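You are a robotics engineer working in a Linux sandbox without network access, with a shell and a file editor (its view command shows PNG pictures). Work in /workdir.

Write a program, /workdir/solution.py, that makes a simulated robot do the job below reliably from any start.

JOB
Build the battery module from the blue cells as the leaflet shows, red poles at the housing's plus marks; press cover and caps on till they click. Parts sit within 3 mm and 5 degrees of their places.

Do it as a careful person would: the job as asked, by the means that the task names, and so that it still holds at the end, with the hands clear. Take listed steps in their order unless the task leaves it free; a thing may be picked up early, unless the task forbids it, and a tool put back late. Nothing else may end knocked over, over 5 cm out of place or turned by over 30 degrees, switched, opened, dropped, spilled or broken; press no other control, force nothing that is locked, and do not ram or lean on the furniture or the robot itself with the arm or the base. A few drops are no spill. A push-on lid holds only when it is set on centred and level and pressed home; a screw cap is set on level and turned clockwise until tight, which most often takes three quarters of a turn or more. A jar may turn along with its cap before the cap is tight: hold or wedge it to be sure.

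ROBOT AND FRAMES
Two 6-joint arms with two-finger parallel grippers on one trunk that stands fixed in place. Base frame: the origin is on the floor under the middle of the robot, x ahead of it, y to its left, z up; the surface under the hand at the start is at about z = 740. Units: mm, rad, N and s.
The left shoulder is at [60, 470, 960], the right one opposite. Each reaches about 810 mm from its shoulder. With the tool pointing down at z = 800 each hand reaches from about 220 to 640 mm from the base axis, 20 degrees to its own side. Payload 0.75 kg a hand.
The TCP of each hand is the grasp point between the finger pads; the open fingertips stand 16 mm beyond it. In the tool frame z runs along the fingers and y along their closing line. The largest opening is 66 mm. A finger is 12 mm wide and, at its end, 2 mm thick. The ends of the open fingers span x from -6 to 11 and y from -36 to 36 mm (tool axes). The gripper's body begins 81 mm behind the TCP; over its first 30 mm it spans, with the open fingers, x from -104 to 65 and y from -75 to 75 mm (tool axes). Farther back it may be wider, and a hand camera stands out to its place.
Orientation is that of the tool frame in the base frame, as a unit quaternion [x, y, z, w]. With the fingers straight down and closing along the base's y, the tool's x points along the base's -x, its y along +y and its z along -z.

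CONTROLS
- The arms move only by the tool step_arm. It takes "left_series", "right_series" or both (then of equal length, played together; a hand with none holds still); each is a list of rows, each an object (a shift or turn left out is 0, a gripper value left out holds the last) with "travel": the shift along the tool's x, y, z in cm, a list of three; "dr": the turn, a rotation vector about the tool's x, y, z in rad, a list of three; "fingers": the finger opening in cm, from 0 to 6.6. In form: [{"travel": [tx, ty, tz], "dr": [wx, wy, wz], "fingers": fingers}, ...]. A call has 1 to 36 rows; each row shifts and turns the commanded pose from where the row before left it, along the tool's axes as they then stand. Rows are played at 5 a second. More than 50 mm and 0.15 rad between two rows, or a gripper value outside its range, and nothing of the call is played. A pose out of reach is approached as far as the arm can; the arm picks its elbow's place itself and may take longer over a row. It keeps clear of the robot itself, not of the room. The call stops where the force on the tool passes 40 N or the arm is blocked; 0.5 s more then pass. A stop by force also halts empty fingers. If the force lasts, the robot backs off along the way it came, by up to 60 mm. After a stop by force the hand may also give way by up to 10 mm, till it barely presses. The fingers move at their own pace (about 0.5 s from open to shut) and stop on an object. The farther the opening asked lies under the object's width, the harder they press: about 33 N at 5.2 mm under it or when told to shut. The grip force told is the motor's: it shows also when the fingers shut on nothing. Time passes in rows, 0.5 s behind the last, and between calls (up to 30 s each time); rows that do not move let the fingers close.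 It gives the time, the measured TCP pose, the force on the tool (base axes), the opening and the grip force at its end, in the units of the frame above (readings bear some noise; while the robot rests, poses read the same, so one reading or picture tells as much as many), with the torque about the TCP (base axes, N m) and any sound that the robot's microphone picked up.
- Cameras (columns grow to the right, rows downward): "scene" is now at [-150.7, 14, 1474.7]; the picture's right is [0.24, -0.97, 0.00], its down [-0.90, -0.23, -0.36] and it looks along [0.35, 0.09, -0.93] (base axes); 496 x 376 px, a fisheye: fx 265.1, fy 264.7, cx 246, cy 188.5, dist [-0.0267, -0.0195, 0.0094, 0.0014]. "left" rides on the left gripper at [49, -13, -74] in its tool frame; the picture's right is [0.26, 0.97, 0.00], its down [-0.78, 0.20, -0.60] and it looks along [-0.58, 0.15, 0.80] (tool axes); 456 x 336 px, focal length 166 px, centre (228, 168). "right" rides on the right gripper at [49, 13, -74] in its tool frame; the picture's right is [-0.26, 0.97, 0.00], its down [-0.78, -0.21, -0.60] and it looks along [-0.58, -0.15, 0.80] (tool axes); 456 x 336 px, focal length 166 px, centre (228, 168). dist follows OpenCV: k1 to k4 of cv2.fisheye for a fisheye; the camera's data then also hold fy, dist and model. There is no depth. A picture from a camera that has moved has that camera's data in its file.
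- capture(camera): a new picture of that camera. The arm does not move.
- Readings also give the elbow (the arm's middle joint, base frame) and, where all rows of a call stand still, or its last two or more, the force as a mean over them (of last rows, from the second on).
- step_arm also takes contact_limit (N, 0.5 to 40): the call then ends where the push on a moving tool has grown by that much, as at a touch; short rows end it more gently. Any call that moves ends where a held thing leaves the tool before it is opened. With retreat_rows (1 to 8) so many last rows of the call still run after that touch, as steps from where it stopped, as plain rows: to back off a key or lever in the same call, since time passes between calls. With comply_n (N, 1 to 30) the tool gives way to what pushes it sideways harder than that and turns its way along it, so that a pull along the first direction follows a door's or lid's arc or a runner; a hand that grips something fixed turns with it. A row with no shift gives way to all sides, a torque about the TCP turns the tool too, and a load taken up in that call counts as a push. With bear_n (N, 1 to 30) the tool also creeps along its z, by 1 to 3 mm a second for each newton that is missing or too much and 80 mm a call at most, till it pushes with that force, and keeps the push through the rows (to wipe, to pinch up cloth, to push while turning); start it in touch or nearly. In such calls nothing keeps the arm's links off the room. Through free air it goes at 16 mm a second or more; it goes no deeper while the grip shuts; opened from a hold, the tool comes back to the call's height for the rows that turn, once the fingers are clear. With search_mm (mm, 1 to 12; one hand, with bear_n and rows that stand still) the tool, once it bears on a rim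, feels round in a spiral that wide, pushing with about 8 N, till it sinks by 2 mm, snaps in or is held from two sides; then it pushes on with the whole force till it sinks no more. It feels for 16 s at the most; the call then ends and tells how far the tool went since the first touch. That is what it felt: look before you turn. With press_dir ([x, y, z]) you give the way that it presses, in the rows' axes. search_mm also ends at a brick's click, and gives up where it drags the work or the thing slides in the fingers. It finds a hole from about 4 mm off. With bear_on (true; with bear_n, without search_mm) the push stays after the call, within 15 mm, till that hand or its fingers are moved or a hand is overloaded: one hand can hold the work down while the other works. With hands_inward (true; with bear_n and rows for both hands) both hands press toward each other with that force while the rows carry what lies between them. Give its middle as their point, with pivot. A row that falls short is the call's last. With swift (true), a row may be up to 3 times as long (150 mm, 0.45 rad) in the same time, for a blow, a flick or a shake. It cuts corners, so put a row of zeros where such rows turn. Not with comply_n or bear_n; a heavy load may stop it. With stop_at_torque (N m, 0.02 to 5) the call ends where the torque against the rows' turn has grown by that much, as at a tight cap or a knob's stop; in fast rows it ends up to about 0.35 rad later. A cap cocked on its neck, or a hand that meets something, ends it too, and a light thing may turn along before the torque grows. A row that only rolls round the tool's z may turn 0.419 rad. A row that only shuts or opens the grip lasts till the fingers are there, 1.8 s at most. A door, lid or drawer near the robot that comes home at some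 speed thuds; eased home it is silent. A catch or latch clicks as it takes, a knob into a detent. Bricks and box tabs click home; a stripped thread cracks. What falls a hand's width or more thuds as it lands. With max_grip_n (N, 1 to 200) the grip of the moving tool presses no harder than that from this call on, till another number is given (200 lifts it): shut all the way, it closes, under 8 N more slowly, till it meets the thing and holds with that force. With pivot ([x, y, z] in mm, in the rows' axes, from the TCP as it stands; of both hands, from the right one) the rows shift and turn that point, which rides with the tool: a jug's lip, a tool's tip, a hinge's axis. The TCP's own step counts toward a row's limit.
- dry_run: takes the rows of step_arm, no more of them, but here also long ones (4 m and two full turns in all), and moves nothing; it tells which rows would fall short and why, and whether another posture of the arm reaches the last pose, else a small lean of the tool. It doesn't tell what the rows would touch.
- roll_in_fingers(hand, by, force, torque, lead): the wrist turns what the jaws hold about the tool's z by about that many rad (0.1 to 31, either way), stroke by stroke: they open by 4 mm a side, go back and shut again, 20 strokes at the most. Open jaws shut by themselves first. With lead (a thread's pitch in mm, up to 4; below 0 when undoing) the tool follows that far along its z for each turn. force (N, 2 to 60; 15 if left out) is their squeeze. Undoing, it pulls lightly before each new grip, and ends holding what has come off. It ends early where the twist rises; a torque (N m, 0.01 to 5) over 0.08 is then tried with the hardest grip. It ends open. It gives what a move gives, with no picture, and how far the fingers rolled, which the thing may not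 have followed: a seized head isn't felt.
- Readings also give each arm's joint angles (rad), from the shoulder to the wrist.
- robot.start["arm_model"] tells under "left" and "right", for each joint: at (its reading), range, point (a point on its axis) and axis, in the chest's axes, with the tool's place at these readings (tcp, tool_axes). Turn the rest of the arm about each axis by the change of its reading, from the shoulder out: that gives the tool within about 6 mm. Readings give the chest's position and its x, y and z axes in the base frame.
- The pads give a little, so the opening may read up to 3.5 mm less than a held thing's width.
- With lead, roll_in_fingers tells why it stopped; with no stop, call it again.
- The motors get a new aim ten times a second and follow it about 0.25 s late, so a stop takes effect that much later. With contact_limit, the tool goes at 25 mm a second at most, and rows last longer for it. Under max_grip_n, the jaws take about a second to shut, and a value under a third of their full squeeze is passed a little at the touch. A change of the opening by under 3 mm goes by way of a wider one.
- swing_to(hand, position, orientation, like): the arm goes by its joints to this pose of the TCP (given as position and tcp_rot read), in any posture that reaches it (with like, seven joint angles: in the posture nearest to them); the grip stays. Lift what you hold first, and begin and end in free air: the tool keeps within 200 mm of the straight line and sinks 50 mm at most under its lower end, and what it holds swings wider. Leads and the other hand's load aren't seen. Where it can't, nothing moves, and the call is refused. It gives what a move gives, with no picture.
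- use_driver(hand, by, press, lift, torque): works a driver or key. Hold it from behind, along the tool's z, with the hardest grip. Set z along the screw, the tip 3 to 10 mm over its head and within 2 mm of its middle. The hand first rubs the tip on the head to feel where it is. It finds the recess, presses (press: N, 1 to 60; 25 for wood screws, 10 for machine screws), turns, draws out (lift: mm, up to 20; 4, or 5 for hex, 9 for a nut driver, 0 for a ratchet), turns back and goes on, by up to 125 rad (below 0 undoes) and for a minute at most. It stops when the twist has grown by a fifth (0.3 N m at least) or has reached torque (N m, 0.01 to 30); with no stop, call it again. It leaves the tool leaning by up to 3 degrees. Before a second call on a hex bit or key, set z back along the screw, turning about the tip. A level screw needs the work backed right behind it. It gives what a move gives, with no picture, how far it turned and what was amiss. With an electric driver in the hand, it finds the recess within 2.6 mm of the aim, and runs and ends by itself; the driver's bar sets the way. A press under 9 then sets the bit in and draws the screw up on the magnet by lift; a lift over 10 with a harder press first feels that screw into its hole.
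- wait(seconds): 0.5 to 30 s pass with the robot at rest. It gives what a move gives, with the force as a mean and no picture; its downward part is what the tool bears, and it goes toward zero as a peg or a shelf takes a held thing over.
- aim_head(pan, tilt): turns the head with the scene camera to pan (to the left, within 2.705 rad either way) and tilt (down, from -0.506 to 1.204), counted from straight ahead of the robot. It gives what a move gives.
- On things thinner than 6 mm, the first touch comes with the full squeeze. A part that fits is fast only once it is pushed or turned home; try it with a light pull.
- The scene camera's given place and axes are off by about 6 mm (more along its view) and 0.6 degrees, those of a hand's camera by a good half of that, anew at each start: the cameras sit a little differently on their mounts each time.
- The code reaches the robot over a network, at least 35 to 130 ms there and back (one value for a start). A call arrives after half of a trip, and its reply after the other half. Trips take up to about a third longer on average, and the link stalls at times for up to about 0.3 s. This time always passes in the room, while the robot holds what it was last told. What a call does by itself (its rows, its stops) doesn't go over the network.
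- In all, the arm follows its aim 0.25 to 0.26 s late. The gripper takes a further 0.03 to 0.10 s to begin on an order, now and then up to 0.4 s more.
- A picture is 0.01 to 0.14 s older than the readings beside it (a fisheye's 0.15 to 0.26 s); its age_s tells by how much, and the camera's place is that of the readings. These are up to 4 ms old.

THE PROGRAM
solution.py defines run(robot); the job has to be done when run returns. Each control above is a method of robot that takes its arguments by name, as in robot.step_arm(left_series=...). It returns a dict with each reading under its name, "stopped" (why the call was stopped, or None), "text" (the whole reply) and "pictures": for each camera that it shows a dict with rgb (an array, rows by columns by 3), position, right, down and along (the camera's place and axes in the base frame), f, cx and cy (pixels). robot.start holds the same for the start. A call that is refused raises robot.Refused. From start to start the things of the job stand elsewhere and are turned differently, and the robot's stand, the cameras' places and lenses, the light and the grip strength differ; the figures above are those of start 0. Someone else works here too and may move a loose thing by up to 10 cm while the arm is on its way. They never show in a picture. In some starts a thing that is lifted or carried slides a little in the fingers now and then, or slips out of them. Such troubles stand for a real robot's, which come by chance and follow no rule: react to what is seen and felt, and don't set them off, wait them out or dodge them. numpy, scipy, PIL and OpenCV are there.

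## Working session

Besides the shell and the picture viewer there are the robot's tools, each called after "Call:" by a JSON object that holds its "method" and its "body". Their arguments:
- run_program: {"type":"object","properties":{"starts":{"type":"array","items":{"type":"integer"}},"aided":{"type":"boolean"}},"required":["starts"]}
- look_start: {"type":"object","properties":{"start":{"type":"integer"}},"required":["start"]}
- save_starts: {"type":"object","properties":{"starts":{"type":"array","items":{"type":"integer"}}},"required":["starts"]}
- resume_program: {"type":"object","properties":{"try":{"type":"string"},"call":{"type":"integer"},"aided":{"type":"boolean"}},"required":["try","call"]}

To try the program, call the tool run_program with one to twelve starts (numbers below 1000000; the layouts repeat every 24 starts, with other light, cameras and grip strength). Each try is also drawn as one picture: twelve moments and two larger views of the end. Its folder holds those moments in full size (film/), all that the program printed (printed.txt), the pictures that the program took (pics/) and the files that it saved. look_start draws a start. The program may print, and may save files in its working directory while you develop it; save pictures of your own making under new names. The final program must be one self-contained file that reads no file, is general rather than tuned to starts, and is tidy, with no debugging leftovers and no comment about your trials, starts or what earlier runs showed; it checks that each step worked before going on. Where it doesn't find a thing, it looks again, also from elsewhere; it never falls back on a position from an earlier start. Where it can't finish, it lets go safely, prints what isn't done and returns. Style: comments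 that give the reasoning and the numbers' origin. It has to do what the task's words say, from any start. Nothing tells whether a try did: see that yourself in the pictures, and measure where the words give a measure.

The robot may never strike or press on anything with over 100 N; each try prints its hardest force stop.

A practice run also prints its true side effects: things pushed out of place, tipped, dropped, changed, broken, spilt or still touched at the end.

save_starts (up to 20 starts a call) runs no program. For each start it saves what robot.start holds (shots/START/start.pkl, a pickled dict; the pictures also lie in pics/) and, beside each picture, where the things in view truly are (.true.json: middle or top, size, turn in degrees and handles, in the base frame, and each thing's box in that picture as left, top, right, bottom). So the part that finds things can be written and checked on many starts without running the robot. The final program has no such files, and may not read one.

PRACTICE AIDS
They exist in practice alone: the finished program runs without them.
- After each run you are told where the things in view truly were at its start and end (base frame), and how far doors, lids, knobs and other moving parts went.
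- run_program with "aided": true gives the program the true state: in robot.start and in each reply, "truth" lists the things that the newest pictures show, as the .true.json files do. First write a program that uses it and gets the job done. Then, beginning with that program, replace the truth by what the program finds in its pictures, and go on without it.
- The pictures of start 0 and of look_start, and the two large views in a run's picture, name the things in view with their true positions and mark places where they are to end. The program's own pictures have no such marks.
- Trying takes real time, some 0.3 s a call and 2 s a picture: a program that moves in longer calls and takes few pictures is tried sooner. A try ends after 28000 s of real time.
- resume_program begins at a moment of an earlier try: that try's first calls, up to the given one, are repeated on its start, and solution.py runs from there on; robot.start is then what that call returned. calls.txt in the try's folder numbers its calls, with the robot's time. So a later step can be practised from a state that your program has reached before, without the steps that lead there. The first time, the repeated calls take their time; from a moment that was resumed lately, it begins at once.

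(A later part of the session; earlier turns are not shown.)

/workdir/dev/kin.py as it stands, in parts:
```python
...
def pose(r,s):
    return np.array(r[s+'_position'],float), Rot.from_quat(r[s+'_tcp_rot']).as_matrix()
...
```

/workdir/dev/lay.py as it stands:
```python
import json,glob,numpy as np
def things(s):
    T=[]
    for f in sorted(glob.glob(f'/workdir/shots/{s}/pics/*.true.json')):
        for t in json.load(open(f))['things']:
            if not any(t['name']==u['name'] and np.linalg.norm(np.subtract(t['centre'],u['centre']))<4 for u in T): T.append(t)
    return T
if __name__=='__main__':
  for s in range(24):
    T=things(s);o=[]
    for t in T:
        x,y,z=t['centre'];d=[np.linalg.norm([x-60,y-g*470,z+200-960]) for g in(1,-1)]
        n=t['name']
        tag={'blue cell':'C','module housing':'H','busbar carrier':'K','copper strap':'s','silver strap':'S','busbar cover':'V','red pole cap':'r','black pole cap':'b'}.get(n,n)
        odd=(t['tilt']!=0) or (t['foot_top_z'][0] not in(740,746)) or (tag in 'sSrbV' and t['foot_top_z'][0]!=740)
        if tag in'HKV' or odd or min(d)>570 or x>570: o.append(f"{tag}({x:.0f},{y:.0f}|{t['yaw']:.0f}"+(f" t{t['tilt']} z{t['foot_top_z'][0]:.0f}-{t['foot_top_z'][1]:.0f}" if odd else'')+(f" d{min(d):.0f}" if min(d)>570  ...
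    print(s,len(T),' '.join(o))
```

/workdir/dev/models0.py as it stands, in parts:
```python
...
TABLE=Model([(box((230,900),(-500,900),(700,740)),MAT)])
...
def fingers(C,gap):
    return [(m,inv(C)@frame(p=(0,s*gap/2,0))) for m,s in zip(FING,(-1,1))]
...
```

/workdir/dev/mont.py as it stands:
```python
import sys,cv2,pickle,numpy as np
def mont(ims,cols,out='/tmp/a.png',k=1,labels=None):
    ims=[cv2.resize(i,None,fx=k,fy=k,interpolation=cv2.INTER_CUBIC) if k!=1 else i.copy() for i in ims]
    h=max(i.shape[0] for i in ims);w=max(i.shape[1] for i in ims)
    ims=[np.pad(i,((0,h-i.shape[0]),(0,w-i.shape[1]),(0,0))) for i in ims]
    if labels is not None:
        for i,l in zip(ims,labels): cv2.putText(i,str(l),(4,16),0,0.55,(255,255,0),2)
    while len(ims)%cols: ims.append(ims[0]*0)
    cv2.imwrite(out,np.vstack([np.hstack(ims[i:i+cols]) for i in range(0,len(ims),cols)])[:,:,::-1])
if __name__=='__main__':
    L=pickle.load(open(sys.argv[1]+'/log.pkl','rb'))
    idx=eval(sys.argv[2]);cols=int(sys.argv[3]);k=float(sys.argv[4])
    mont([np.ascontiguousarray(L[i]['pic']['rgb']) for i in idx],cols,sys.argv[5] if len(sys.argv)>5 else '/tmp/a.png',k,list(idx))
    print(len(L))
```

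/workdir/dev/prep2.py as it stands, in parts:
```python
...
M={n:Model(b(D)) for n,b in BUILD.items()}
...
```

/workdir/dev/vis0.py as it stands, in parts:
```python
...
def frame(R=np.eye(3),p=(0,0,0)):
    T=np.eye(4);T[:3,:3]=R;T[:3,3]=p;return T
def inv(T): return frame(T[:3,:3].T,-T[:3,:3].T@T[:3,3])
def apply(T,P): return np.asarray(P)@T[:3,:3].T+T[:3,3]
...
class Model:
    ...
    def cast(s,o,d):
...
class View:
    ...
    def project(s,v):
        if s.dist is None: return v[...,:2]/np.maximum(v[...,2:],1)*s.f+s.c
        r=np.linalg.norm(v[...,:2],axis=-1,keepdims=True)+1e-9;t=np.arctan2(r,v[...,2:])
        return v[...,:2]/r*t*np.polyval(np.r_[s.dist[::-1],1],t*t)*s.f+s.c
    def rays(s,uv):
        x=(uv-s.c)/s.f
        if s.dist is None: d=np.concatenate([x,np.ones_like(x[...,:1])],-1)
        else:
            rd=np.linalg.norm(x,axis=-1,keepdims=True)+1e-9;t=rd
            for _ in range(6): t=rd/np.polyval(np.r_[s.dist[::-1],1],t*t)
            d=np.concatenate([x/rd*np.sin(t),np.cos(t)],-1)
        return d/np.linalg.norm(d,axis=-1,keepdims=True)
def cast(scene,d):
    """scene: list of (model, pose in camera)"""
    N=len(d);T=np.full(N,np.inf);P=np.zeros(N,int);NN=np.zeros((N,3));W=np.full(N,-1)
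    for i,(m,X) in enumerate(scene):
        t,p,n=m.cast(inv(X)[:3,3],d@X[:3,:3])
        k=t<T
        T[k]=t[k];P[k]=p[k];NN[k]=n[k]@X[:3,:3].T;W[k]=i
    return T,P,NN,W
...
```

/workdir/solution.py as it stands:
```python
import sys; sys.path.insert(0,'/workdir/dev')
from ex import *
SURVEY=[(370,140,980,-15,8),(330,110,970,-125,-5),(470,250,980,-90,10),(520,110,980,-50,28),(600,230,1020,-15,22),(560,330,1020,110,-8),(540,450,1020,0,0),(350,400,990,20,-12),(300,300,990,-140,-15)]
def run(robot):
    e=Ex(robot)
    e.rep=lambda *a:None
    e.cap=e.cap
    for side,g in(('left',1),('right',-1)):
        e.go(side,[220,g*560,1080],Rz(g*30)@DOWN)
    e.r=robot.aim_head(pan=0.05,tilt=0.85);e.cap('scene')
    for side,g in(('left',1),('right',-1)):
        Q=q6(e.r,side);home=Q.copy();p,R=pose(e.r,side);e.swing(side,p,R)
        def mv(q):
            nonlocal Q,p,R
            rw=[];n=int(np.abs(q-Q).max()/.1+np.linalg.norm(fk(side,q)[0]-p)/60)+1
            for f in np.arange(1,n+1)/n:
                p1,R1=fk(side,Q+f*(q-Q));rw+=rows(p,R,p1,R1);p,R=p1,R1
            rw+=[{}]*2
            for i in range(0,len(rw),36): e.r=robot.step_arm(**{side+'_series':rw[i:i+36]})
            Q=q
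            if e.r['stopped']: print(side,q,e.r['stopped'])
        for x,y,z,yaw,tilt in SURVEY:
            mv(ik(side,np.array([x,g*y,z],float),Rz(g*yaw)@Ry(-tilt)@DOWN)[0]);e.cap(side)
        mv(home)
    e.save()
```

Call:
{"method": "run_program", "body": {"starts": [60,61,62,63,64,65,66,67,68,69,70,71], "aided": true}}

```text
start 60: the program ran to its end; ended at 106 s after 46 calls; force stops 0; side effects: none; picture: runs/011_start60/film.png
truly, at the start (base frame, mm): blue cell middle [371.0, 114.0, 794.0], turned -159.0 degrees; blue cell middle [321.0, 264.0, 794.0], turned -73.0 degrees; blue cell middle [414.0, 292.0, 797.0], turned 103.0 degrees; blue cell middle [535.0, 170.0, 797.0], turned -90.0 degrees; blue cell middle [535.0, 255.0, 797.0], turned 90.0 degrees; blue cell middle [528.0, 303.0, 797.0], turned -82.0 degrees; busbar carrier middle [541.0, -327.0, 761.0], turned 90.0 degrees; copper strap middle [401.0, -463.0, 745.0], turned 134.0 degrees; copper strap middle [633.0, -224.0, 745.0], turned -100.0 degrees; copper strap middle [608.0, -163.0, 745.0], turned -6.0 degrees; copper strap middle [504.0, -329.0, 745.0], turned -54.0 degrees; copper strap middle [457.0, -512.0, 745.0], turned -133.0 degrees; silver strap middle [367.0, 40.0, 745.0], turned -171.0 degrees; silver strap middle [374.0, -91.0, 745.0], turned -66.0 degrees; busbar cover middle [388.0, -302.0, 748.0], turned -107.0 degrees; red pole cap middle [397.0, -6.0, 750.0], turned -85.0 degrees
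truly, at the end (base frame, mm): blue cell middle [371.0, 114.0, 794.0], turned -159.0 degrees; blue cell middle [321.0, 264.0, 794.0], turned -73.0 degrees; blue cell middle [414.0, 292.0, 797.0], turned 103.0 degrees; blue cell middle [535.0, 170.0, 797.0], turned -90.0 degrees; blue cell middle [535.0, 255.0, 797.0], turned 90.0 degrees; blue cell middle [528.0, 303.0, 797.0], turned -82.0 degrees; busbar carrier middle [541.0, -327.0, 761.0], turned 90.0 degrees; copper strap middle [401.0, -463.0, 745.0], turned 134.0 degrees; copper strap middle [633.0, -224.0, 745.0], turned -100.0 degrees; copper strap middle [608.0, -163.0, 745.0], turned -6.0 degrees; copper strap middle [504.0, -329.0, 745.0], turned -54.0 degrees; silver strap middle [374.0, -91.0, 745.0], turned -66.0 degrees; busbar cover middle [388.0, -302.0, 748.0], turned -107.0 degrees; black pole cap middle [617.0, 153.0, 750.0], turned 45.0 degrees; mica strip middle [340.0, 665.0, 751.0], turned -89.0 degrees; mica strip middle [425.0, 665.0, 751.0], turned -90.0 degrees

start 61: the program ran to its end; ended at 107 s after 46 calls; force stops 0; side effects: none; picture: runs/011_start61/film.png
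truly, at the start (base frame, mm): blue cell middle [342.0, 115.0, 759.0], turned -175.0 degrees; blue cell middle [316.0, 249.0, 791.0], turned 134.0 degrees; blue cell middle [460.0, 333.0, 797.0], turned -19.0 degrees; blue cell middle [540.0, 146.0, 783.0], turned -120.0 degrees; blue cell middle [535.0, 305.0, 797.0], turned 90.0 degrees; blue cell middle [535.0, 390.0, 797.0], turned -90.0 degrees; busbar carrier middle [566.0, -319.0, 761.0], turned -87.0 degrees; copper strap middle [372.0, 120.0, 745.0], turned -177.0 degrees; copper strap middle [393.0, -311.0, 745.0], turned -34.0 degrees; copper strap middle [326.0, -463.0, 745.0], turned -177.0 degrees; copper strap middle [340.0, 25.0, 745.0], turned 55.0 degrees; copper strap middle [406.0, -409.0, 745.0], turned -20.0 degrees; silver strap middle [396.0, -245.0, 745.0], turned 80.0 degrees; silver strap middle [323.0, -201.0, 745.0], turned -128.0 degrees; busbar cover middle [483.0, -252.0, 748.0], turned -89.0 degrees; red pole cap middle [576.0, 42.0, 750.0], turned 5.0 degrees
truly, at the end (base frame, mm): blue cell middle [342.0, 115.0, 759.0], turned -175.0 degrees; blue cell middle [316.0, 249.0, 791.0], turned 134.0 degrees; blue cell middle [460.0, 333.0, 797.0], turned -19.0 degrees; blue cell middle [540.0, 146.0, 783.0], turned -120.0 degrees; blue cell middle [535.0, 305.0, 797.0], turned 90.0 degrees; blue cell middle [535.0, 390.0, 797.0], turned -90.0 degrees; busbar carrier middle [566.0, -319.0, 761.0], turned -87.0 degrees; copper strap middle [393.0, -311.0, 745.0], turned -34.0 degrees; copper strap middle [326.0, -463.0, 745.0], turned -177.0 degrees; copper strap middle [406.0, -409.0, 745.0], turned -20.0 degrees; silver strap middle [396.0, -245.0, 745.0], turned 80.0 degrees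; busbar cover middle [483.0, -252.0, 748.0], turned -89.0 degrees; mica strip middle [340.0, 715.0, 751.0], turned -89.0 degrees; mica strip middle [425.0, 715.0, 751.0], turned -90.0 degrees

start 62: the program ran to its end; ended at 105 s after 46 calls; force stops 0; side effects: none; picture: runs/011_start62/film.png
truly, at the start (base frame, mm): blue cell middle [345.0, 220.0, 797.0], turned -90.0 degrees; blue cell middle [415.0, 269.0, 797.0], turned -21.0 degrees; blue cell middle [416.0, 376.0, 797.0], turned -118.0 degrees; blue cell middle [540.0, 141.0, 791.0], turned 167.0 degrees; blue cell middle [487.0, 262.0, 797.0], turned 75.0 degrees; blue cell middle [619.0, 255.0, 791.0], turned 155.0 degrees; busbar carrier middle [424.0, -445.0, 749.0], turned 5.0 degrees; copper strap middle [313.0, 13.0, 745.0], turned 7.0 degrees; copper strap middle [299.0, -245.0, 745.0], turned -177.0 degrees; copper strap middle [686.0, -308.0, 745.0], turned -65.0 degrees; copper strap middle [277.0, -187.0, 745.0], turned -32.0 degrees; copper strap middle [350.0, -47.0, 745.0], turned -97.0 degrees; silver strap middle [271.0, 91.0, 745.0], turned 93.0 degrees; busbar cover middle [476.0, -245.0, 748.0], turned -16.0 degrees; red pole cap middle [335.0, -159.0, 750.0], turned 131.0 degrees; module housing middle [435.0, 0.0, 793.0], turned -90.0 degrees
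truly, at the end (base frame, mm): blue cell middle [345.0, 220.0, 797.0], turned -90.0 degrees; blue cell middle [415.0, 269.0, 797.0], turned -21.0 degrees; blue cell middle [416.0, 376.0, 797.0], turned -118.0 degrees; blue cell middle [540.0, 141.0, 791.0], turned 167.0 degrees; blue cell middle [487.0, 262.0, 797.0], turned 75.0 degrees; blue cell middle [619.0, 255.0, 791.0], turned 155.0 degrees; busbar carrier middle [424.0, -445.0, 749.0], turned 5.0 degrees; copper strap middle [299.0, -245.0, 745.0], turned -177.0 degrees; silver strap middle [271.0, 91.0, 745.0], turned 93.0 degrees; silver strap middle [556.0, -104.0, 745.0], turned 7.0 degrees; busbar cover middle [476.0, -245.0, 748.0], turned -16.0 degrees; black pole cap middle [257.0, -48.0, 750.0], turned 117.0 degrees; mica strip middle [290.0, 715.0, 751.0], turned -89.0 degrees; mica strip middle [375.0, 715.0, 751.0], turned -90.0 degrees; mica strip middle [460.0, 715.0, 751.0], turned -89.0 degrees

start 63: the program ran to its end; ended at 104 s after 45 calls; force stops 0; side effects: none; picture: runs/011_start63/film.png
truly, at the start (base frame, mm): blue cell middle [390.0, 263.0, 797.0], turned -128.0 degrees; blue cell middle [245.0, 408.0, 753.0], turned -167.0 degrees; blue cell middle [403.0, 417.0, 797.0], turned -26.0 degrees; blue cell middle [485.0, 320.0, 797.0], turned -90.0 degrees; blue cell middle [526.0, 461.0, 797.0], turned 98.0 degrees; blue cell middle [630.0, 476.0, 791.0], turned -19.0 degrees; busbar carrier middle [527.0, -200.0, 761.0], turned -90.0 degrees; copper strap middle [444.0, -108.0, 745.0], turned -153.0 degrees; copper strap middle [386.0, -185.0, 745.0], turned 78.0 degrees; copper strap middle [322.0, 25.0, 745.0], turned -171.0 degrees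; copper strap middle [539.0, 42.0, 745.0], turned 138.0 degrees; copper strap middle [251.0, 27.0, 745.0], turned 103.0 degrees; silver strap middle [316.0, 128.0, 745.0], turned 119.0 degrees; silver strap middle [296.0, -37.0, 745.0], turned -104.0 degrees; busbar cover middle [332.0, -321.0, 748.0], turned -56.0 degrees; black pole cap middle [371.0, 65.0, 750.0], turned 118.0 degrees
truly, at the end (base frame, mm): blue cell middle [390.0, 263.0, 797.0], turned -128.0 degrees; blue cell middle [245.0, 408.0, 753.0], turned -167.0 degrees; blue cell middle [403.0, 417.0, 797.0], turned -26.0 degrees; blue cell middle [485.0, 320.0, 797.0], turned -90.0 degrees; blue cell middle [526.0, 461.0, 797.0], turned 98.0 degrees; blue cell middle [630.0, 476.0, 791.0], turned -19.0 degrees; busbar carrier middle [527.0, -200.0, 761.0], turned -90.0 degrees; copper strap middle [386.0, -185.0, 745.0], turned 78.0 degrees; copper strap middle [539.0, 42.0, 745.0], turned 138.0 degrees; copper strap middle [251.0, 27.0, 745.0], turned 103.0 degrees; silver strap middle [316.0, 128.0, 745.0], turned 119.0 degrees; busbar cover middle [332.0, -321.0, 748.0], turned -56.0 degrees; red pole cap middle [591.0, 211.0, 750.0], turned -162.0 degrees; mica strip middle [290.0, 815.0, 751.0], turned -89.0 degrees; mica strip middle [375.0, 815.0, 751.0], turned -90.0 degrees

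start 64: the program ran to its end; ended at 106 s after 46 calls; force stops 0; side effects: none; picture: runs/011_start64/film.png
truly, at the start (base frame, mm): blue cell middle [298.0, 98.0, 791.0], turned -171.0 degrees; blue cell middle [252.0, 287.0, 791.0], turned -155.0 degrees; blue cell middle [258.0, 465.0, 791.0], turned -12.0 degrees; blue cell middle [468.0, 205.0, 783.0], turned -91.0 degrees; blue cell middle [485.0, 355.0, 797.0], turned 90.0 degrees; blue cell middle [485.0, 440.0, 797.0], turned -90.0 degrees; busbar carrier middle [502.0, -215.0, 758.0], turned -93.0 degrees; copper strap middle [352.0, -203.0, 745.0], turned 115.0 degrees; copper strap middle [394.0, -428.0, 745.0], turned -111.0 degrees; copper strap middle [252.0, -300.0, 745.0], turned 15.0 degrees; copper strap middle [271.0, -114.0, 745.0], turned 135.0 degrees; copper strap middle [543.0, -44.0, 745.0], turned 161.0 degrees; silver strap middle [552.0, 110.0, 745.0], turned -163.0 degrees; busbar cover middle [425.0, -240.0, 748.0], turned -90.0 degrees; black pole cap middle [309.0, -20.0, 750.0], turned -67.0 degrees; module housing middle [435.0, 49.0, 793.0], turned -90.0 degrees
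truly, at the end (base frame, mm): blue cell middle [298.0, 98.0, 791.0], turned -171.0 degrees; blue cell middle [252.0, 287.0, 791.0], turned -155.0 degrees; blue cell middle [258.0, 465.0, 791.0], turned -12.0 degrees; blue cell middle [468.0, 205.0, 783.0], turned -91.0 degrees; blue cell middle [485.0, 355.0, 797.0], turned 90.0 degrees; blue cell middle [485.0, 440.0, 797.0], turned -90.0 degrees; busbar carrier middle [502.0, -215.0, 758.0], turned -93.0 degrees; copper strap middle [352.0, -203.0, 745.0], turned 115.0 degrees; copper strap middle [394.0, -428.0, 745.0], turned -111.0 degrees; copper strap middle [252.0, -300.0, 745.0], turned 15.0 degrees; copper strap middle [271.0, -114.0, 745.0], turned 135.0 degrees; copper strap middle [543.0, -44.0, 745.0], turned 161.0 degrees; silver strap middle [552.0, 110.0, 745.0], turned -163.0 degrees; silver strap middle [499.0, -374.0, 745.0], turned -27.0 degrees; busbar cover middle [425.0, -240.0, 748.0], turned -90.0 degrees; red pole cap middle [513.0, 7.0, 750.0], turned -116.0 degrees

start 65: the program ran to its end; ended at 104 s after 46 calls; force stops 0; side effects: none; picture: runs/011_start65/film.png
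truly, at the start (base frame, mm): blue cell middle [305.0, 122.0, 791.0], turned 131.0 degrees; blue cell middle [320.0, 228.0, 791.0], turned -43.0 degrees; blue cell middle [365.0, 430.0, 753.0], turned -106.0 degrees; blue cell middle [535.0, 170.0, 797.0], turned -90.0 degrees; blue cell middle [535.0, 255.0, 797.0], turned 90.0 degrees; blue cell middle [646.0, 349.0, 753.0], turned -145.0 degrees; busbar carrier middle [577.0, -350.0, 761.0], turned -90.0 degrees; copper strap middle [371.0, 21.0, 745.0], turned 88.0 degrees; copper strap middle [301.0, -390.0, 745.0], turned 157.0 degrees; copper strap middle [375.0, -277.0, 745.0], turned 151.0 degrees; copper strap middle [358.0, -170.0, 745.0], turned -134.0 degrees; copper strap middle [405.0, -402.0, 745.0], turned -54.0 degrees; silver strap middle [602.0, -41.0, 745.0], turned -68.0 degrees; silver strap middle [372.0, -345.0, 745.0], turned -147.0 degrees; busbar cover middle [483.0, -347.0, 748.0], turned -86.0 degrees; black pole cap middle [328.0, -96.0, 750.0], turned 119.0 degrees
truly, at the end (base frame, mm): blue cell middle [305.0, 122.0, 791.0], turned 131.0 degrees; blue cell middle [320.0, 228.0, 791.0], turned -43.0 degrees; blue cell middle [365.0, 430.0, 753.0], turned -106.0 degrees; blue cell middle [535.0, 170.0, 797.0], turned -90.0 degrees; blue cell middle [535.0, 255.0, 797.0], turned 90.0 degrees; blue cell middle [646.0, 349.0, 753.0], turned -145.0 degrees; busbar carrier middle [577.0, -350.0, 761.0], turned -90.0 degrees; copper strap middle [371.0, 21.0, 745.0], turned 88.0 degrees; copper strap middle [301.0, -390.0, 745.0], turned 157.0 degrees; copper strap middle [375.0, -277.0, 745.0], turned 151.0 degrees; copper strap middle [358.0, -170.0, 745.0], turned -134.0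 degrees; copper strap middle [405.0, -402.0, 745.0], turned -54.0 degrees; silver strap middle [602.0, -41.0, 745.0], turned -68.0 degrees; silver strap middle [372.0, -345.0, 745.0], turned -147.0 degrees; busbar cover middle [483.0, -347.0, 748.0], turned -86.0 degrees; mica strip middle [340.0, 665.0, 751.0], turned -89.0 degrees

start 66: the program ran to its end; ended at 108 s after 46 calls; force stops 0; side effects: none; picture: runs/011_start66/film.png
truly, at the start (base frame, mm): blue cell middle [475.0, 212.0, 797.0], turned -142.0 degrees; blue cell middle [395.0, 255.0, 797.0], turned -90.0 degrees; blue cell middle [298.0, 270.0, 753.0], turned 126.0 degrees; blue cell middle [577.0, 206.0, 797.0], turned 60.0 degrees; blue cell middle [479.0, 297.0, 797.0], turned -71.0 degrees; blue cell middle [659.0, 300.0, 791.0], turned -166.0 degrees; busbar carrier middle [607.0, -336.0, 761.0], turned 86.0 degrees; copper strap middle [612.0, -37.0, 745.0], turned 91.0 degrees; copper strap middle [445.0, -220.0, 745.0], turned -177.0 degrees; copper strap middle [370.0, -14.0, 745.0], turned 41.0 degrees; copper strap middle [376.0, 86.0, 745.0], turned 82.0 degrees; copper strap middle [511.0, -222.0, 745.0], turned 23.0 degrees; silver strap middle [314.0, -25.0, 745.0], turned 89.0 degrees; silver strap middle [453.0, -498.0, 745.0], turned 116.0 degrees; busbar cover middle [466.0, -341.0, 748.0], turned -90.0 degrees; red pole cap middle [601.0, -130.0, 750.0], turned -30.0 degrees
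truly, at the end (base frame, mm): blue cell middle [475.0, 212.0, 797.0], turned -142.0 degrees; blue cell middle [395.0, 255.0, 797.0], turned -90.0 degrees; blue cell middle [298.0, 270.0, 753.0], turned 126.0 degrees; blue cell middle [577.0, 206.0, 797.0], turned 60.0 degrees; blue cell middle [479.0, 297.0, 797.0], turned -71.0 degrees; blue cell middle [659.0, 300.0, 791.0], turned -166.0 degrees; busbar carrier middle [607.0, -336.0, 761.0], turned 86.0 degrees; copper strap middle [612.0, -37.0, 745.0], turned 91.0 degrees; copper strap middle [445.0, -220.0, 745.0], turned -177.0 degrees; copper strap middle [511.0, -222.0, 745.0], turned 23.0 degrees; silver strap middle [314.0, -25.0, 745.0], turned 89.0 degrees; busbar cover middle [466.0, -341.0, 748.0], turned -90.0 degrees; red pole cap middle [601.0, -130.0, 750.0], turned -30.0 degrees; black pole cap middle [315.0, 211.0, 750.0], turned 138.0 degrees; mica strip middle [340.0, 665.0, 751.0], turned -89.0 degrees; mica strip middle [425.0, 665.0, 751.0], turned -90.0 degrees

start 67: the program ran to its end; ended at 105 s after 46 calls; force stops 0; side effects: none; picture: runs/011_start67/film.png
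truly, at the start (base frame, mm): blue cell middle [313.0, 264.0, 791.0], turned 8.0 degrees; blue cell middle [395.0, 255.0, 797.0], turned -90.0 degrees; blue cell middle [476.0, 490.0, 791.0], turned 12.0 degrees; blue cell middle [535.0, 170.0, 797.0], turned -90.0 degrees; blue cell middle [535.0, 255.0, 797.0], turned 90.0 degrees; blue cell middle [666.0, 439.0, 791.0], turned -1.0 degrees; busbar carrier middle [380.0, -494.0, 750.0], turned 1.0 degrees; copper strap middle [510.0, -205.0, 745.0], turned 20.0 degrees; copper strap middle [330.0, -457.0, 746.0], turned -130.0 degrees; copper strap middle [314.0, -361.0, 745.0], turned -120.0 degrees; copper strap middle [424.0, -311.0, 745.0], turned 134.0 degrees; silver strap middle [341.0, -264.0, 745.0], turned -103.0 degrees; silver strap middle [343.0, 0.0, 745.0], turned -143.0 degrees; busbar cover middle [507.0, -325.0, 748.0], turned -89.0 degrees; red pole cap middle [345.0, 84.0, 750.0], turned -25.0 degrees; black pole cap middle [410.0, 33.0, 750.0], turned 76.0 degrees
truly, at the end (base frame, mm): blue cell middle [313.0, 264.0, 791.0], turned 8.0 degrees; blue cell middle [395.0, 255.0, 797.0], turned -90.0 degrees; blue cell middle [476.0, 490.0, 791.0], turned 12.0 degrees; blue cell middle [535.0, 170.0, 797.0], turned -90.0 degrees; blue cell middle [535.0, 255.0, 797.0], turned 90.0 degrees; blue cell middle [666.0, 439.0, 791.0], turned -1.0 degrees; busbar carrier middle [380.0, -494.0, 750.0], turned 1.0 degrees; copper strap middle [572.0, -76.0, 745.0], turned 74.0 degrees; copper strap middle [510.0, -205.0, 745.0], turned 20.0 degrees; copper strap middle [330.0, -457.0, 746.0], turned -130.0 degrees; copper strap middle [314.0, -361.0, 745.0], turned -120.0 degrees; copper strap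 middle [424.0, -311.0, 745.0], turned 134.0 degrees; silver strap middle [341.0, -264.0, 745.0], turned -103.0 degrees; busbar cover middle [507.0, -325.0, 748.0], turned -89.0 degrees; mica strip middle [340.0, 665.0, 751.0], turned -89.0 degrees; mica strip middle [425.0, 665.0, 751.0], turned -90.0 degrees

start 68: the program ran to its end; ended at 104 s after 46 calls; force stops 0; side effects: none; picture: runs/011_start68/film.png
truly, at the start (base frame, mm): blue cell middle [345.0, 320.0, 797.0], turned -90.0 degrees; blue cell middle [268.0, 438.0, 791.0], turned -178.0 degrees; blue cell middle [341.0, 581.0, 791.0], turned -139.0 degrees; blue cell middle [587.0, 297.0, 753.0], turned 168.0 degrees; blue cell middle [594.0, 388.0, 791.0], turned 89.0 degrees; blue cell middle [522.0, 593.0, 791.0], turned -96.0 degrees; busbar carrier middle [361.0, -351.0, 749.0], turned -3.0 degrees; copper strap middle [482.0, -72.0, 745.0], turned 18.0 degrees; copper strap middle [261.0, -165.0, 745.0], turned 178.0 degrees; copper strap middle [507.0, -235.0, 745.0], turned 135.0 degrees; copper strap middle [272.0, -17.0, 745.0], turned -142.0 degrees; copper strap middle [339.0, 185.0, 745.0], turned 121.0 degrees; silver strap middle [534.0, 45.0, 745.0], turned -158.0 degrees; silver strap middle [268.0, 201.0, 745.0], turned 161.0 degrees; busbar cover middle [372.0, -207.0, 748.0], turned -72.0 degrees; red pole cap middle [324.0, -76.0, 750.0], turned 123.0 degrees
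truly, at the end (base frame, mm): blue cell middle [345.0, 320.0, 797.0], turned -90.0 degrees; blue cell middle [268.0, 438.0, 791.0], turned -178.0 degrees; blue cell middle [341.0, 581.0, 791.0], turned -139.0 degrees; blue cell middle [587.0, 297.0, 753.0], turned 168.0 degrees; blue cell middle [594.0, 388.0, 791.0], turned 89.0 degrees; blue cell middle [522.0, 593.0, 791.0], turned -96.0 degrees; busbar carrier middle [361.0, -351.0, 749.0], turned -3.0 degrees; copper strap middle [507.0, -235.0, 745.0], turned 135.0 degrees; copper strap middle [272.0, -17.0, 745.0], turned -142.0 degrees; copper strap middle [339.0, 185.0, 745.0], turned 121.0 degrees; silver strap middle [534.0, 45.0, 745.0], turned -158.0 degrees; silver strap middle [268.0, 201.0, 745.0], turned 161.0 degrees; busbar cover middle [372.0, -207.0, 748.0], turned -72.0 degrees; black pole cap middle [553.0, 114.0, 750.0], turned -23.0 degrees; mica strip middle [290.0, 815.0, 751.0], turned -89.0 degrees; mica strip middle [375.0, 815.0, 751.0], turned -89.0 degrees

start 69: the program ran to its end; ended at 108 s after 46 calls; force stops 0; side effects: none; picture: runs/011_start69/film.png
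truly, at the start (base frame, mm): blue cell middle [320.0, 390.0, 791.0], turned 89.0 degrees; blue cell middle [395.0, 455.0, 797.0], turned -90.0 degrees; blue cell middle [311.0, 515.0, 791.0], turned 26.0 degrees; blue cell middle [586.0, 261.0, 791.0], turned -115.0 degrees; blue cell middle [518.0, 407.0, 797.0], turned -105.0 degrees; blue cell middle [535.0, 540.0, 797.0], turned -90.0 degrees; busbar carrier middle [372.0, -236.0, 749.0], turned 76.0 degrees; copper strap middle [556.0, -120.0, 745.0], turned 110.0 degrees; copper strap middle [314.0, -239.0, 745.0], turned -135.0 degrees; copper strap middle [429.0, -266.0, 745.0], turned 36.0 degrees; copper strap middle [364.0, 191.0, 745.0], turned 15.0 degrees; copper strap middle [322.0, 148.0, 745.0], turned -169.0 degrees; silver strap middle [579.0, 106.0, 745.0], turned 93.0 degrees; silver strap middle [663.0, -132.0, 745.0], turned 98.0 degrees; busbar cover middle [481.0, -144.0, 748.0], turned -89.0 degrees; red pole cap middle [387.0, -7.0, 750.0], turned -67.0 degrees
truly, at the end (base frame, mm): blue cell middle [320.0, 390.0, 791.0], turned 89.0 degrees; blue cell middle [395.0, 455.0, 797.0], turned -90.0 degrees; blue cell middle [311.0, 515.0, 791.0], turned 26.0 degrees; blue cell middle [586.0, 261.0, 791.0], turned -115.0 degrees; blue cell middle [518.0, 407.0, 797.0], turned -105.0 degrees; blue cell middle [535.0, 540.0, 797.0], turned -90.0 degrees; busbar carrier middle [372.0, -236.0, 749.0], turned 76.0 degrees; copper strap middle [556.0, -120.0, 745.0], turned 110.0 degrees; copper strap middle [314.0, -239.0, 745.0], turned -135.0 degrees; copper strap middle [429.0, -266.0, 745.0], turned 36.0 degrees; copper strap middle [364.0, 191.0, 745.0], turned 15.0 degrees; copper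 strap middle [322.0, 148.0, 745.0], turned -169.0 degrees; silver strap middle [579.0, 106.0, 745.0], turned 93.0 degrees; silver strap middle [663.0, -132.0, 745.0], turned 98.0 degrees; busbar cover middle [481.0, -144.0, 748.0], turned -89.0 degrees

start 70: the program ran to its end; ended at 104 s after 46 calls; force stops 0; side effects: none; picture: runs/011_start70/film.png
truly, at the start (base frame, mm): blue cell middle [468.0, 111.0, 793.0], turned 130.0 degrees; blue cell middle [301.0, 187.0, 791.0], turned -88.0 degrees; blue cell middle [274.0, 293.0, 753.0], turned 7.0 degrees; blue cell middle [569.0, 112.0, 794.0], turned -10.0 degrees; blue cell middle [566.0, 200.0, 797.0], turned -90.0 degrees; blue cell middle [535.0, 340.0, 797.0], turned -90.0 degrees; busbar carrier middle [312.0, -345.0, 749.0], turned -82.0 degrees; copper strap middle [632.0, -77.0, 745.0], turned 36.0 degrees; copper strap middle [403.0, -501.0, 745.0], turned -69.0 degrees; copper strap middle [544.0, -310.0, 745.0], turned -59.0 degrees; copper strap middle [363.0, -79.0, 745.0], turned -83.0 degrees; copper strap middle [347.0, -5.0, 745.0], turned 29.0 degrees; silver strap middle [331.0, -152.0, 745.0], turned -33.0 degrees; silver strap middle [384.0, -350.0, 745.0], turned -81.0 degrees; busbar cover middle [467.0, -300.0, 748.0], turned -82.0 degrees; red pole cap middle [412.0, -8.0, 750.0], turned 28.0 degrees
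truly, at the end (base frame, mm): blue cell middle [468.0, 111.0, 793.0], turned 130.0 degrees; blue cell middle [301.0, 187.0, 791.0], turned -88.0 degrees; blue cell middle [274.0, 293.0, 753.0], turned 7.0 degrees; blue cell middle [569.0, 112.0, 794.0], turned -10.0 degrees; blue cell middle [566.0, 200.0, 797.0], turned -90.0 degrees; blue cell middle [535.0, 340.0, 797.0], turned -90.0 degrees; busbar carrier middle [312.0, -345.0, 749.0], turned -82.0 degrees; copper strap middle [632.0, -77.0, 745.0], turned 36.0 degrees; copper strap middle [403.0, -501.0, 745.0], turned -69.0 degrees; copper strap middle [544.0, -310.0, 745.0], turned -59.0 degrees; silver strap middle [384.0, -350.0, 745.0], turned -81.0 degrees; busbar cover middle [467.0, -300.0, 748.0], turned -82.0 degrees; black pole cap middle [299.0, -56.0, 750.0], turned 56.0 degrees; mica strip middle [340.0, 665.0, 751.0], turned -89.0 degrees; mica strip middle [425.0, 665.0, 751.0], turned -90.0 degrees; end block middle [340.0, 840.0, 756.0], turned -90.0 degrees

start 71: the program ran to its end; ended at 109 s after 46 calls; force stops 0; side effects: none; picture: runs/011_start71/film.png
truly, at the start (base frame, mm): blue cell middle [449.0, 298.0, 797.0], turned 40.0 degrees; blue cell middle [454.0, 382.0, 797.0], turned 154.0 degrees; blue cell middle [420.0, 500.0, 791.0], turned -82.0 degrees; blue cell middle [593.0, 179.0, 791.0], turned -21.0 degrees; blue cell middle [635.0, 299.0, 791.0], turned 88.0 degrees; blue cell middle [755.0, 308.0, 791.0], turned 109.0 degrees; busbar carrier middle [335.0, -109.0, 756.0], turned -90.0 degrees; copper strap middle [317.0, -332.0, 745.0], turned -31.0 degrees; copper strap middle [374.0, -264.0, 745.0], turned -22.0 degrees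; copper strap middle [357.0, -408.0, 745.0], turned 52.0 degrees; copper strap middle [359.0, -111.0, 745.0], turned 92.0 degrees; copper strap middle [602.0, -2.0, 745.0], turned 117.0 degrees; silver strap middle [589.0, -108.0, 745.0], turned 177.0 degrees; silver strap middle [361.0, 97.0, 745.0], turned -38.0 degrees; busbar cover middle [475.0, -192.0, 748.0], turned -87.0 degrees; red pole cap middle [406.0, -184.0, 750.0], turned 109.0 degrees
truly, at the end (base frame, mm): blue cell middle [449.0, 298.0, 797.0], turned 40.0 degrees; blue cell middle [454.0, 382.0, 797.0], turned 154.0 degrees; blue cell middle [420.0, 500.0, 791.0], turned -82.0 degrees; blue cell middle [593.0, 179.0, 791.0], turned -21.0 degrees; blue cell middle [635.0, 299.0, 791.0], turned 88.0 degrees; blue cell middle [755.0, 308.0, 791.0], turned 109.0 degrees; busbar carrier middle [335.0, -109.0, 756.0], turned -90.0 degrees; copper strap middle [317.0, -332.0, 745.0], turned -31.0 degrees; copper strap middle [374.0, -264.0, 745.0], turned -22.0 degrees; copper strap middle [357.0, -408.0, 745.0], turned 52.0 degrees; copper strap middle [602.0, -2.0, 745.0], turned 117.0 degrees; silver strap middle [589.0, -108.0, 745.0], turned 177.0 degrees; busbar cover middle [475.0, -192.0, 748.0], turned -87.0 degrees; red pole cap middle [406.0, -184.0, 750.0], turned 109.0 degrees; black pole cap middle [277.0, -121.0, 750.0], turned 81.0 degrees; mica strip middle [340.0, 765.0, 751.0], turned -89.0 degrees
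```

```bash
cd /workdir
cd dev; cat > ortho.py <<'EOF'
from vis0 import *
from mont import mont
import pickle,glob,sys
def load(s): return pickle.load(open(glob.glob(f'/workdir/runs/01[01]_start{s}/log.pkl')[0],'rb'))
if __name__=='__main__':
    ims=[]
    for s in eval(sys.argv[1]):
        v=View(load(s)[0]['pic'])
        X,Y=np.meshgrid(np.arange(1000,180,-2.5),np.arange(680,-620,-2.5),indexing='ij')
        uv=v.project(apply(inv(v.pose),np.stack([X,Y,X*0+740],-1))).astype(np.float32)
        im=cv2.remap(v.rgb,uv,None,cv2.INTER_CUBIC);cv2.putText(im,str(s),(4,320),0,.6,(255,255,0),2);ims.append(im)
    mont(ims,3)
EOF
python3 ortho.py "range(48,60)"; cp /tmp/a.png /tmp/b.png; python3 ortho.py "range(60,72)"
```

```text
(no output)
```

View /tmp/b.png

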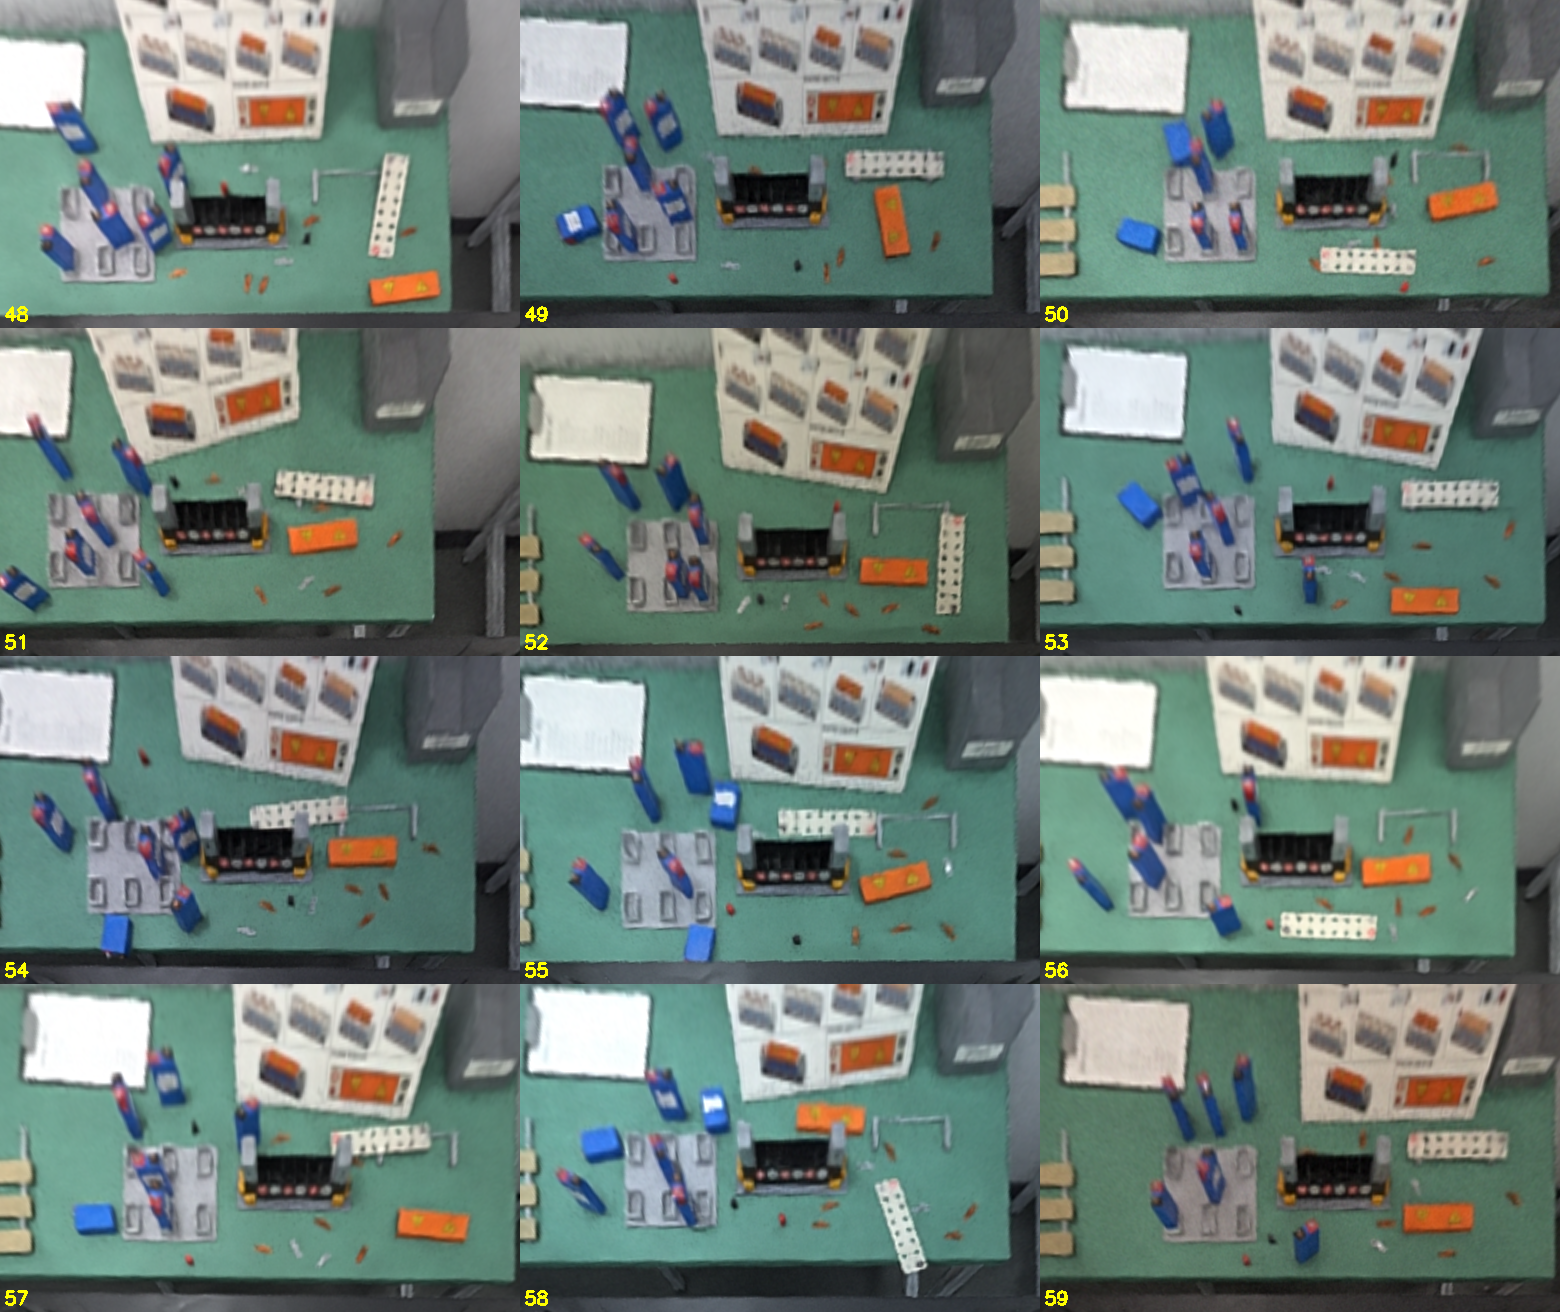

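View /tmp/a.png

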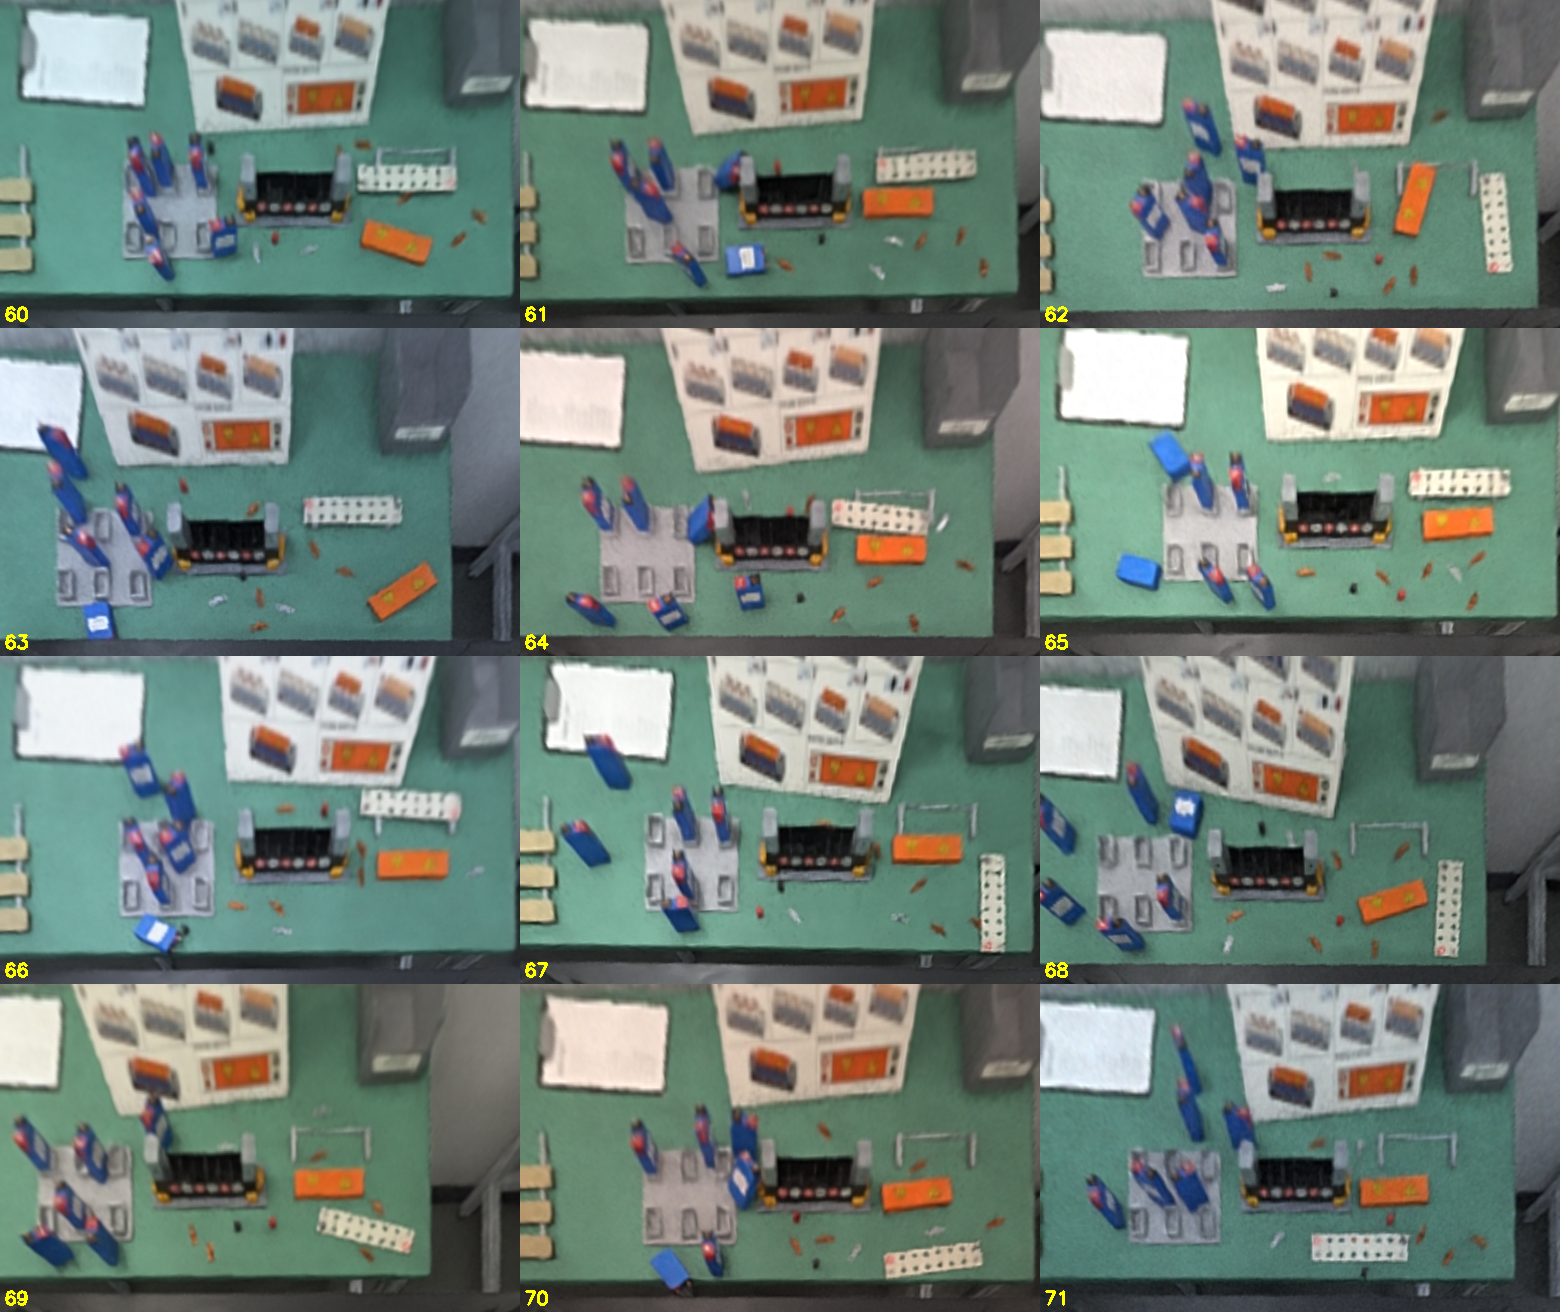

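```bash
cd /workdir
cd dev; cat > col1.py <<'EOF'
from prep2 import *
import glob
from ortho import load
for side in('left','right'):
    X=[]
    for s in range(48,72):
        for l in load(s):
            if l['cam']==side:
                p,R=pose(l['r'],side);X.append(inv(frame(R,p))@View(l['pic']).read)
    X=np.array(X);print(side,X[:,:3,3].mean(0),X[:,:3,3].std(0),X[:,:3,3].reshape(24,9,3).mean(1).std(0));print(Rot.from_matrix(X[:,:3,:3]).mean().as_matrix().round(4).T.tolist())
    print(Rot.from_matrix(X[:,:3,:3]).mean().as_euler('ZYZ',degrees=True),Rot.from_matrix(X[:,:3,:3]).as_euler('ZYZ',degrees=True).std(0))
print([(l['pic']['f'],l['pic']['cx'],l['pic']['cy']) for s in (48,49,50) for l in load(s)[0:11:5]])
S=pickle.load(open('p2_4.pkl','rb'))
for p in S['pics'][:33:2]:
    v=View(p['pic']);v.pose=p['pose']
    sc=[(M[t['name']],inv(v.pose)@t['T']) for t in S['things']]+[(TABLE,inv(v.pose))]+fingers(p['C'],p['gap'])
    uv=np.stack(np.meshgrid(np.arange(1,v.w,3),np.arange(1,v.h,3)),-1).reshape(-1,2)
    T,P,N,W=cast(sc,v.rays(uv.astype(float)));c=v.rgb[uv[:,1],uv[:,0]].astype(float)
    m=(P==MAT)&(c[:,1]>c[:,0]*1.2)&(c[:,1]>c[:,2]*1.02)&(c[:,1]>60)
    print(p['i'],'mat',np.percentile(c[m],[10,50,90],axis=0).ravel(),'blue',np.median(c[P==BLUE],0),'fing',np.median(c[P==FINGER],0),'mean',v.rgb.mean().round())
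EOF
python3 col1.py
```

```text
left [ 48.65 -12.86 -73.36] [0.8  0.8  0.28] [0.31 0.35 0.14]
[[0.2558, 0.9667, -0.0001], [-0.7758, 0.2053, -0.5967], [-0.5768, 0.1527, 0.8025]]
[165.17  36.63 -89.99] [0.1  0.07 0.11]
right [ 48.55  12.84 -74.14] [0.43 0.41 0.19] [0.2  0.15 0.11]
[[-0.2562, 0.9666, -0.0], [-0.7758, -0.2056, -0.5966], [-0.5767, -0.1528, 0.8025]]
[-165.16   36.63  -90.  ] [0.12 0.07 0.12]
[(265.1, 246.0, 188.5), (165.6, 228.0, 168.0), (165.6, 228.0, 168.0), (265.1, 246.0, 188.5), (165.6, 228.0, 168.0), (165.6, 228.0, 168.0), (265.1, 246.0, 188.5), (165.6, 228.0, 168.0), (165.6, 228.0, 168.0)]
0 mat [ 85.  117.  113.5  99.  132.  128.  130.5 178.  165. ] blue [ 47.  83. 150.] fing [29. 37. 43.] mean 114.0
2 mat [ 48.   77.1  68.4  82.  107.5  99.  126.8 165.9 156.8] blue [ 32.  67. 134.] fing [30. 37. 44.] mean 119.0
4 mat [ 48.8  64.2  56.6  76.  109.  102.  101.8 137.6 131.4] blue [ 26.  58. 117.] fing [25. 32. 37.] mean 105.0
6 mat [ 80. 131. 128.  80. 131. 128.  80. 131. 128.] blue [ 33.  79. 156.] fing [35. 45. 51.] mean 137.0
8 mat [100.2 148.2 141.8 105.  149.  145.  117.  158.6 154.6] blue [ 48.  91. 182.] fing [28. 36. 42.] mean 103.0
10 mat [ 90.5 137.  130.5  95.  147.  143.  103.  149.5 145. ] blue [ 50.   90.  180.5] fing [27. 35. 40.] mean 98.0
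12 mat [ 99.6 158.9 154.  106.  174.5 170.  112.4 190.1 186. ] blue [ 42.  89. 162.] fing [34. 42. 50.] mean 129.0
14 mat [ 82.8 139.9 136.8  86.  147.5 144.   89.2 155.1 151.2] blue [ 28.  76. 153.] fing [34. 43. 49.] mean 126.0
16 mat [ 81.6 143.6 140.6  83.5 145.5 142.5  85.4 148.8 145.8] blue [ 26.  71. 145.] fing [32. 40. 46.] mean 119.0
18 mat [ 87.6 119.6 109.2  98.5 134.  131.  106.  151.  146.7] blue [ 34.  81. 152.] fing [31. 41. 47.] mean 124.0
20 mat [ 40.6  69.6  64.8  85.  132.  124.  133.  178.8 171.8] blue [ 47.  89. 181.] fing [34. 45. 51.] mean 137.0
22 mat [ 46.5  73.   65.5  93.5 128.5 119.  127.5 163.  157. ] blue [ 40.  78. 161.] fing [30. 40. 46.] mean 124.0
24 mat [ 79.5 119.  114.   99.  150.  144.  121.5 158.5 153.5] blue [ 31.  71. 141.] fing [34. 42. 49.] mean 105.0
26 mat [ 55.   86.2  81.4 120.  157.  152.  129.4 167.  161.4] blue [ 26.  68. 139.] fing [28. 36. 42.] mean 94.0
28 mat [ 40.   73.6  70.   65.  115.  112.  153.2 185.2 174.8] blue [ 27.  72. 147.] fing [31. 38. 45.] mean 100.0
30 mat [ 61.6  89.7  86.4  83.  140.5 136.5 112.6 153.8 149.9] blue [ 46.  81. 137.] fing [32. 40. 46.] mean 121.0
32 mat [ 70. 104.  97.  85. 140. 137. 116. 154. 149.] blue [ 46.  83. 140.] fing [27. 36. 41.] mean 103.0
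```

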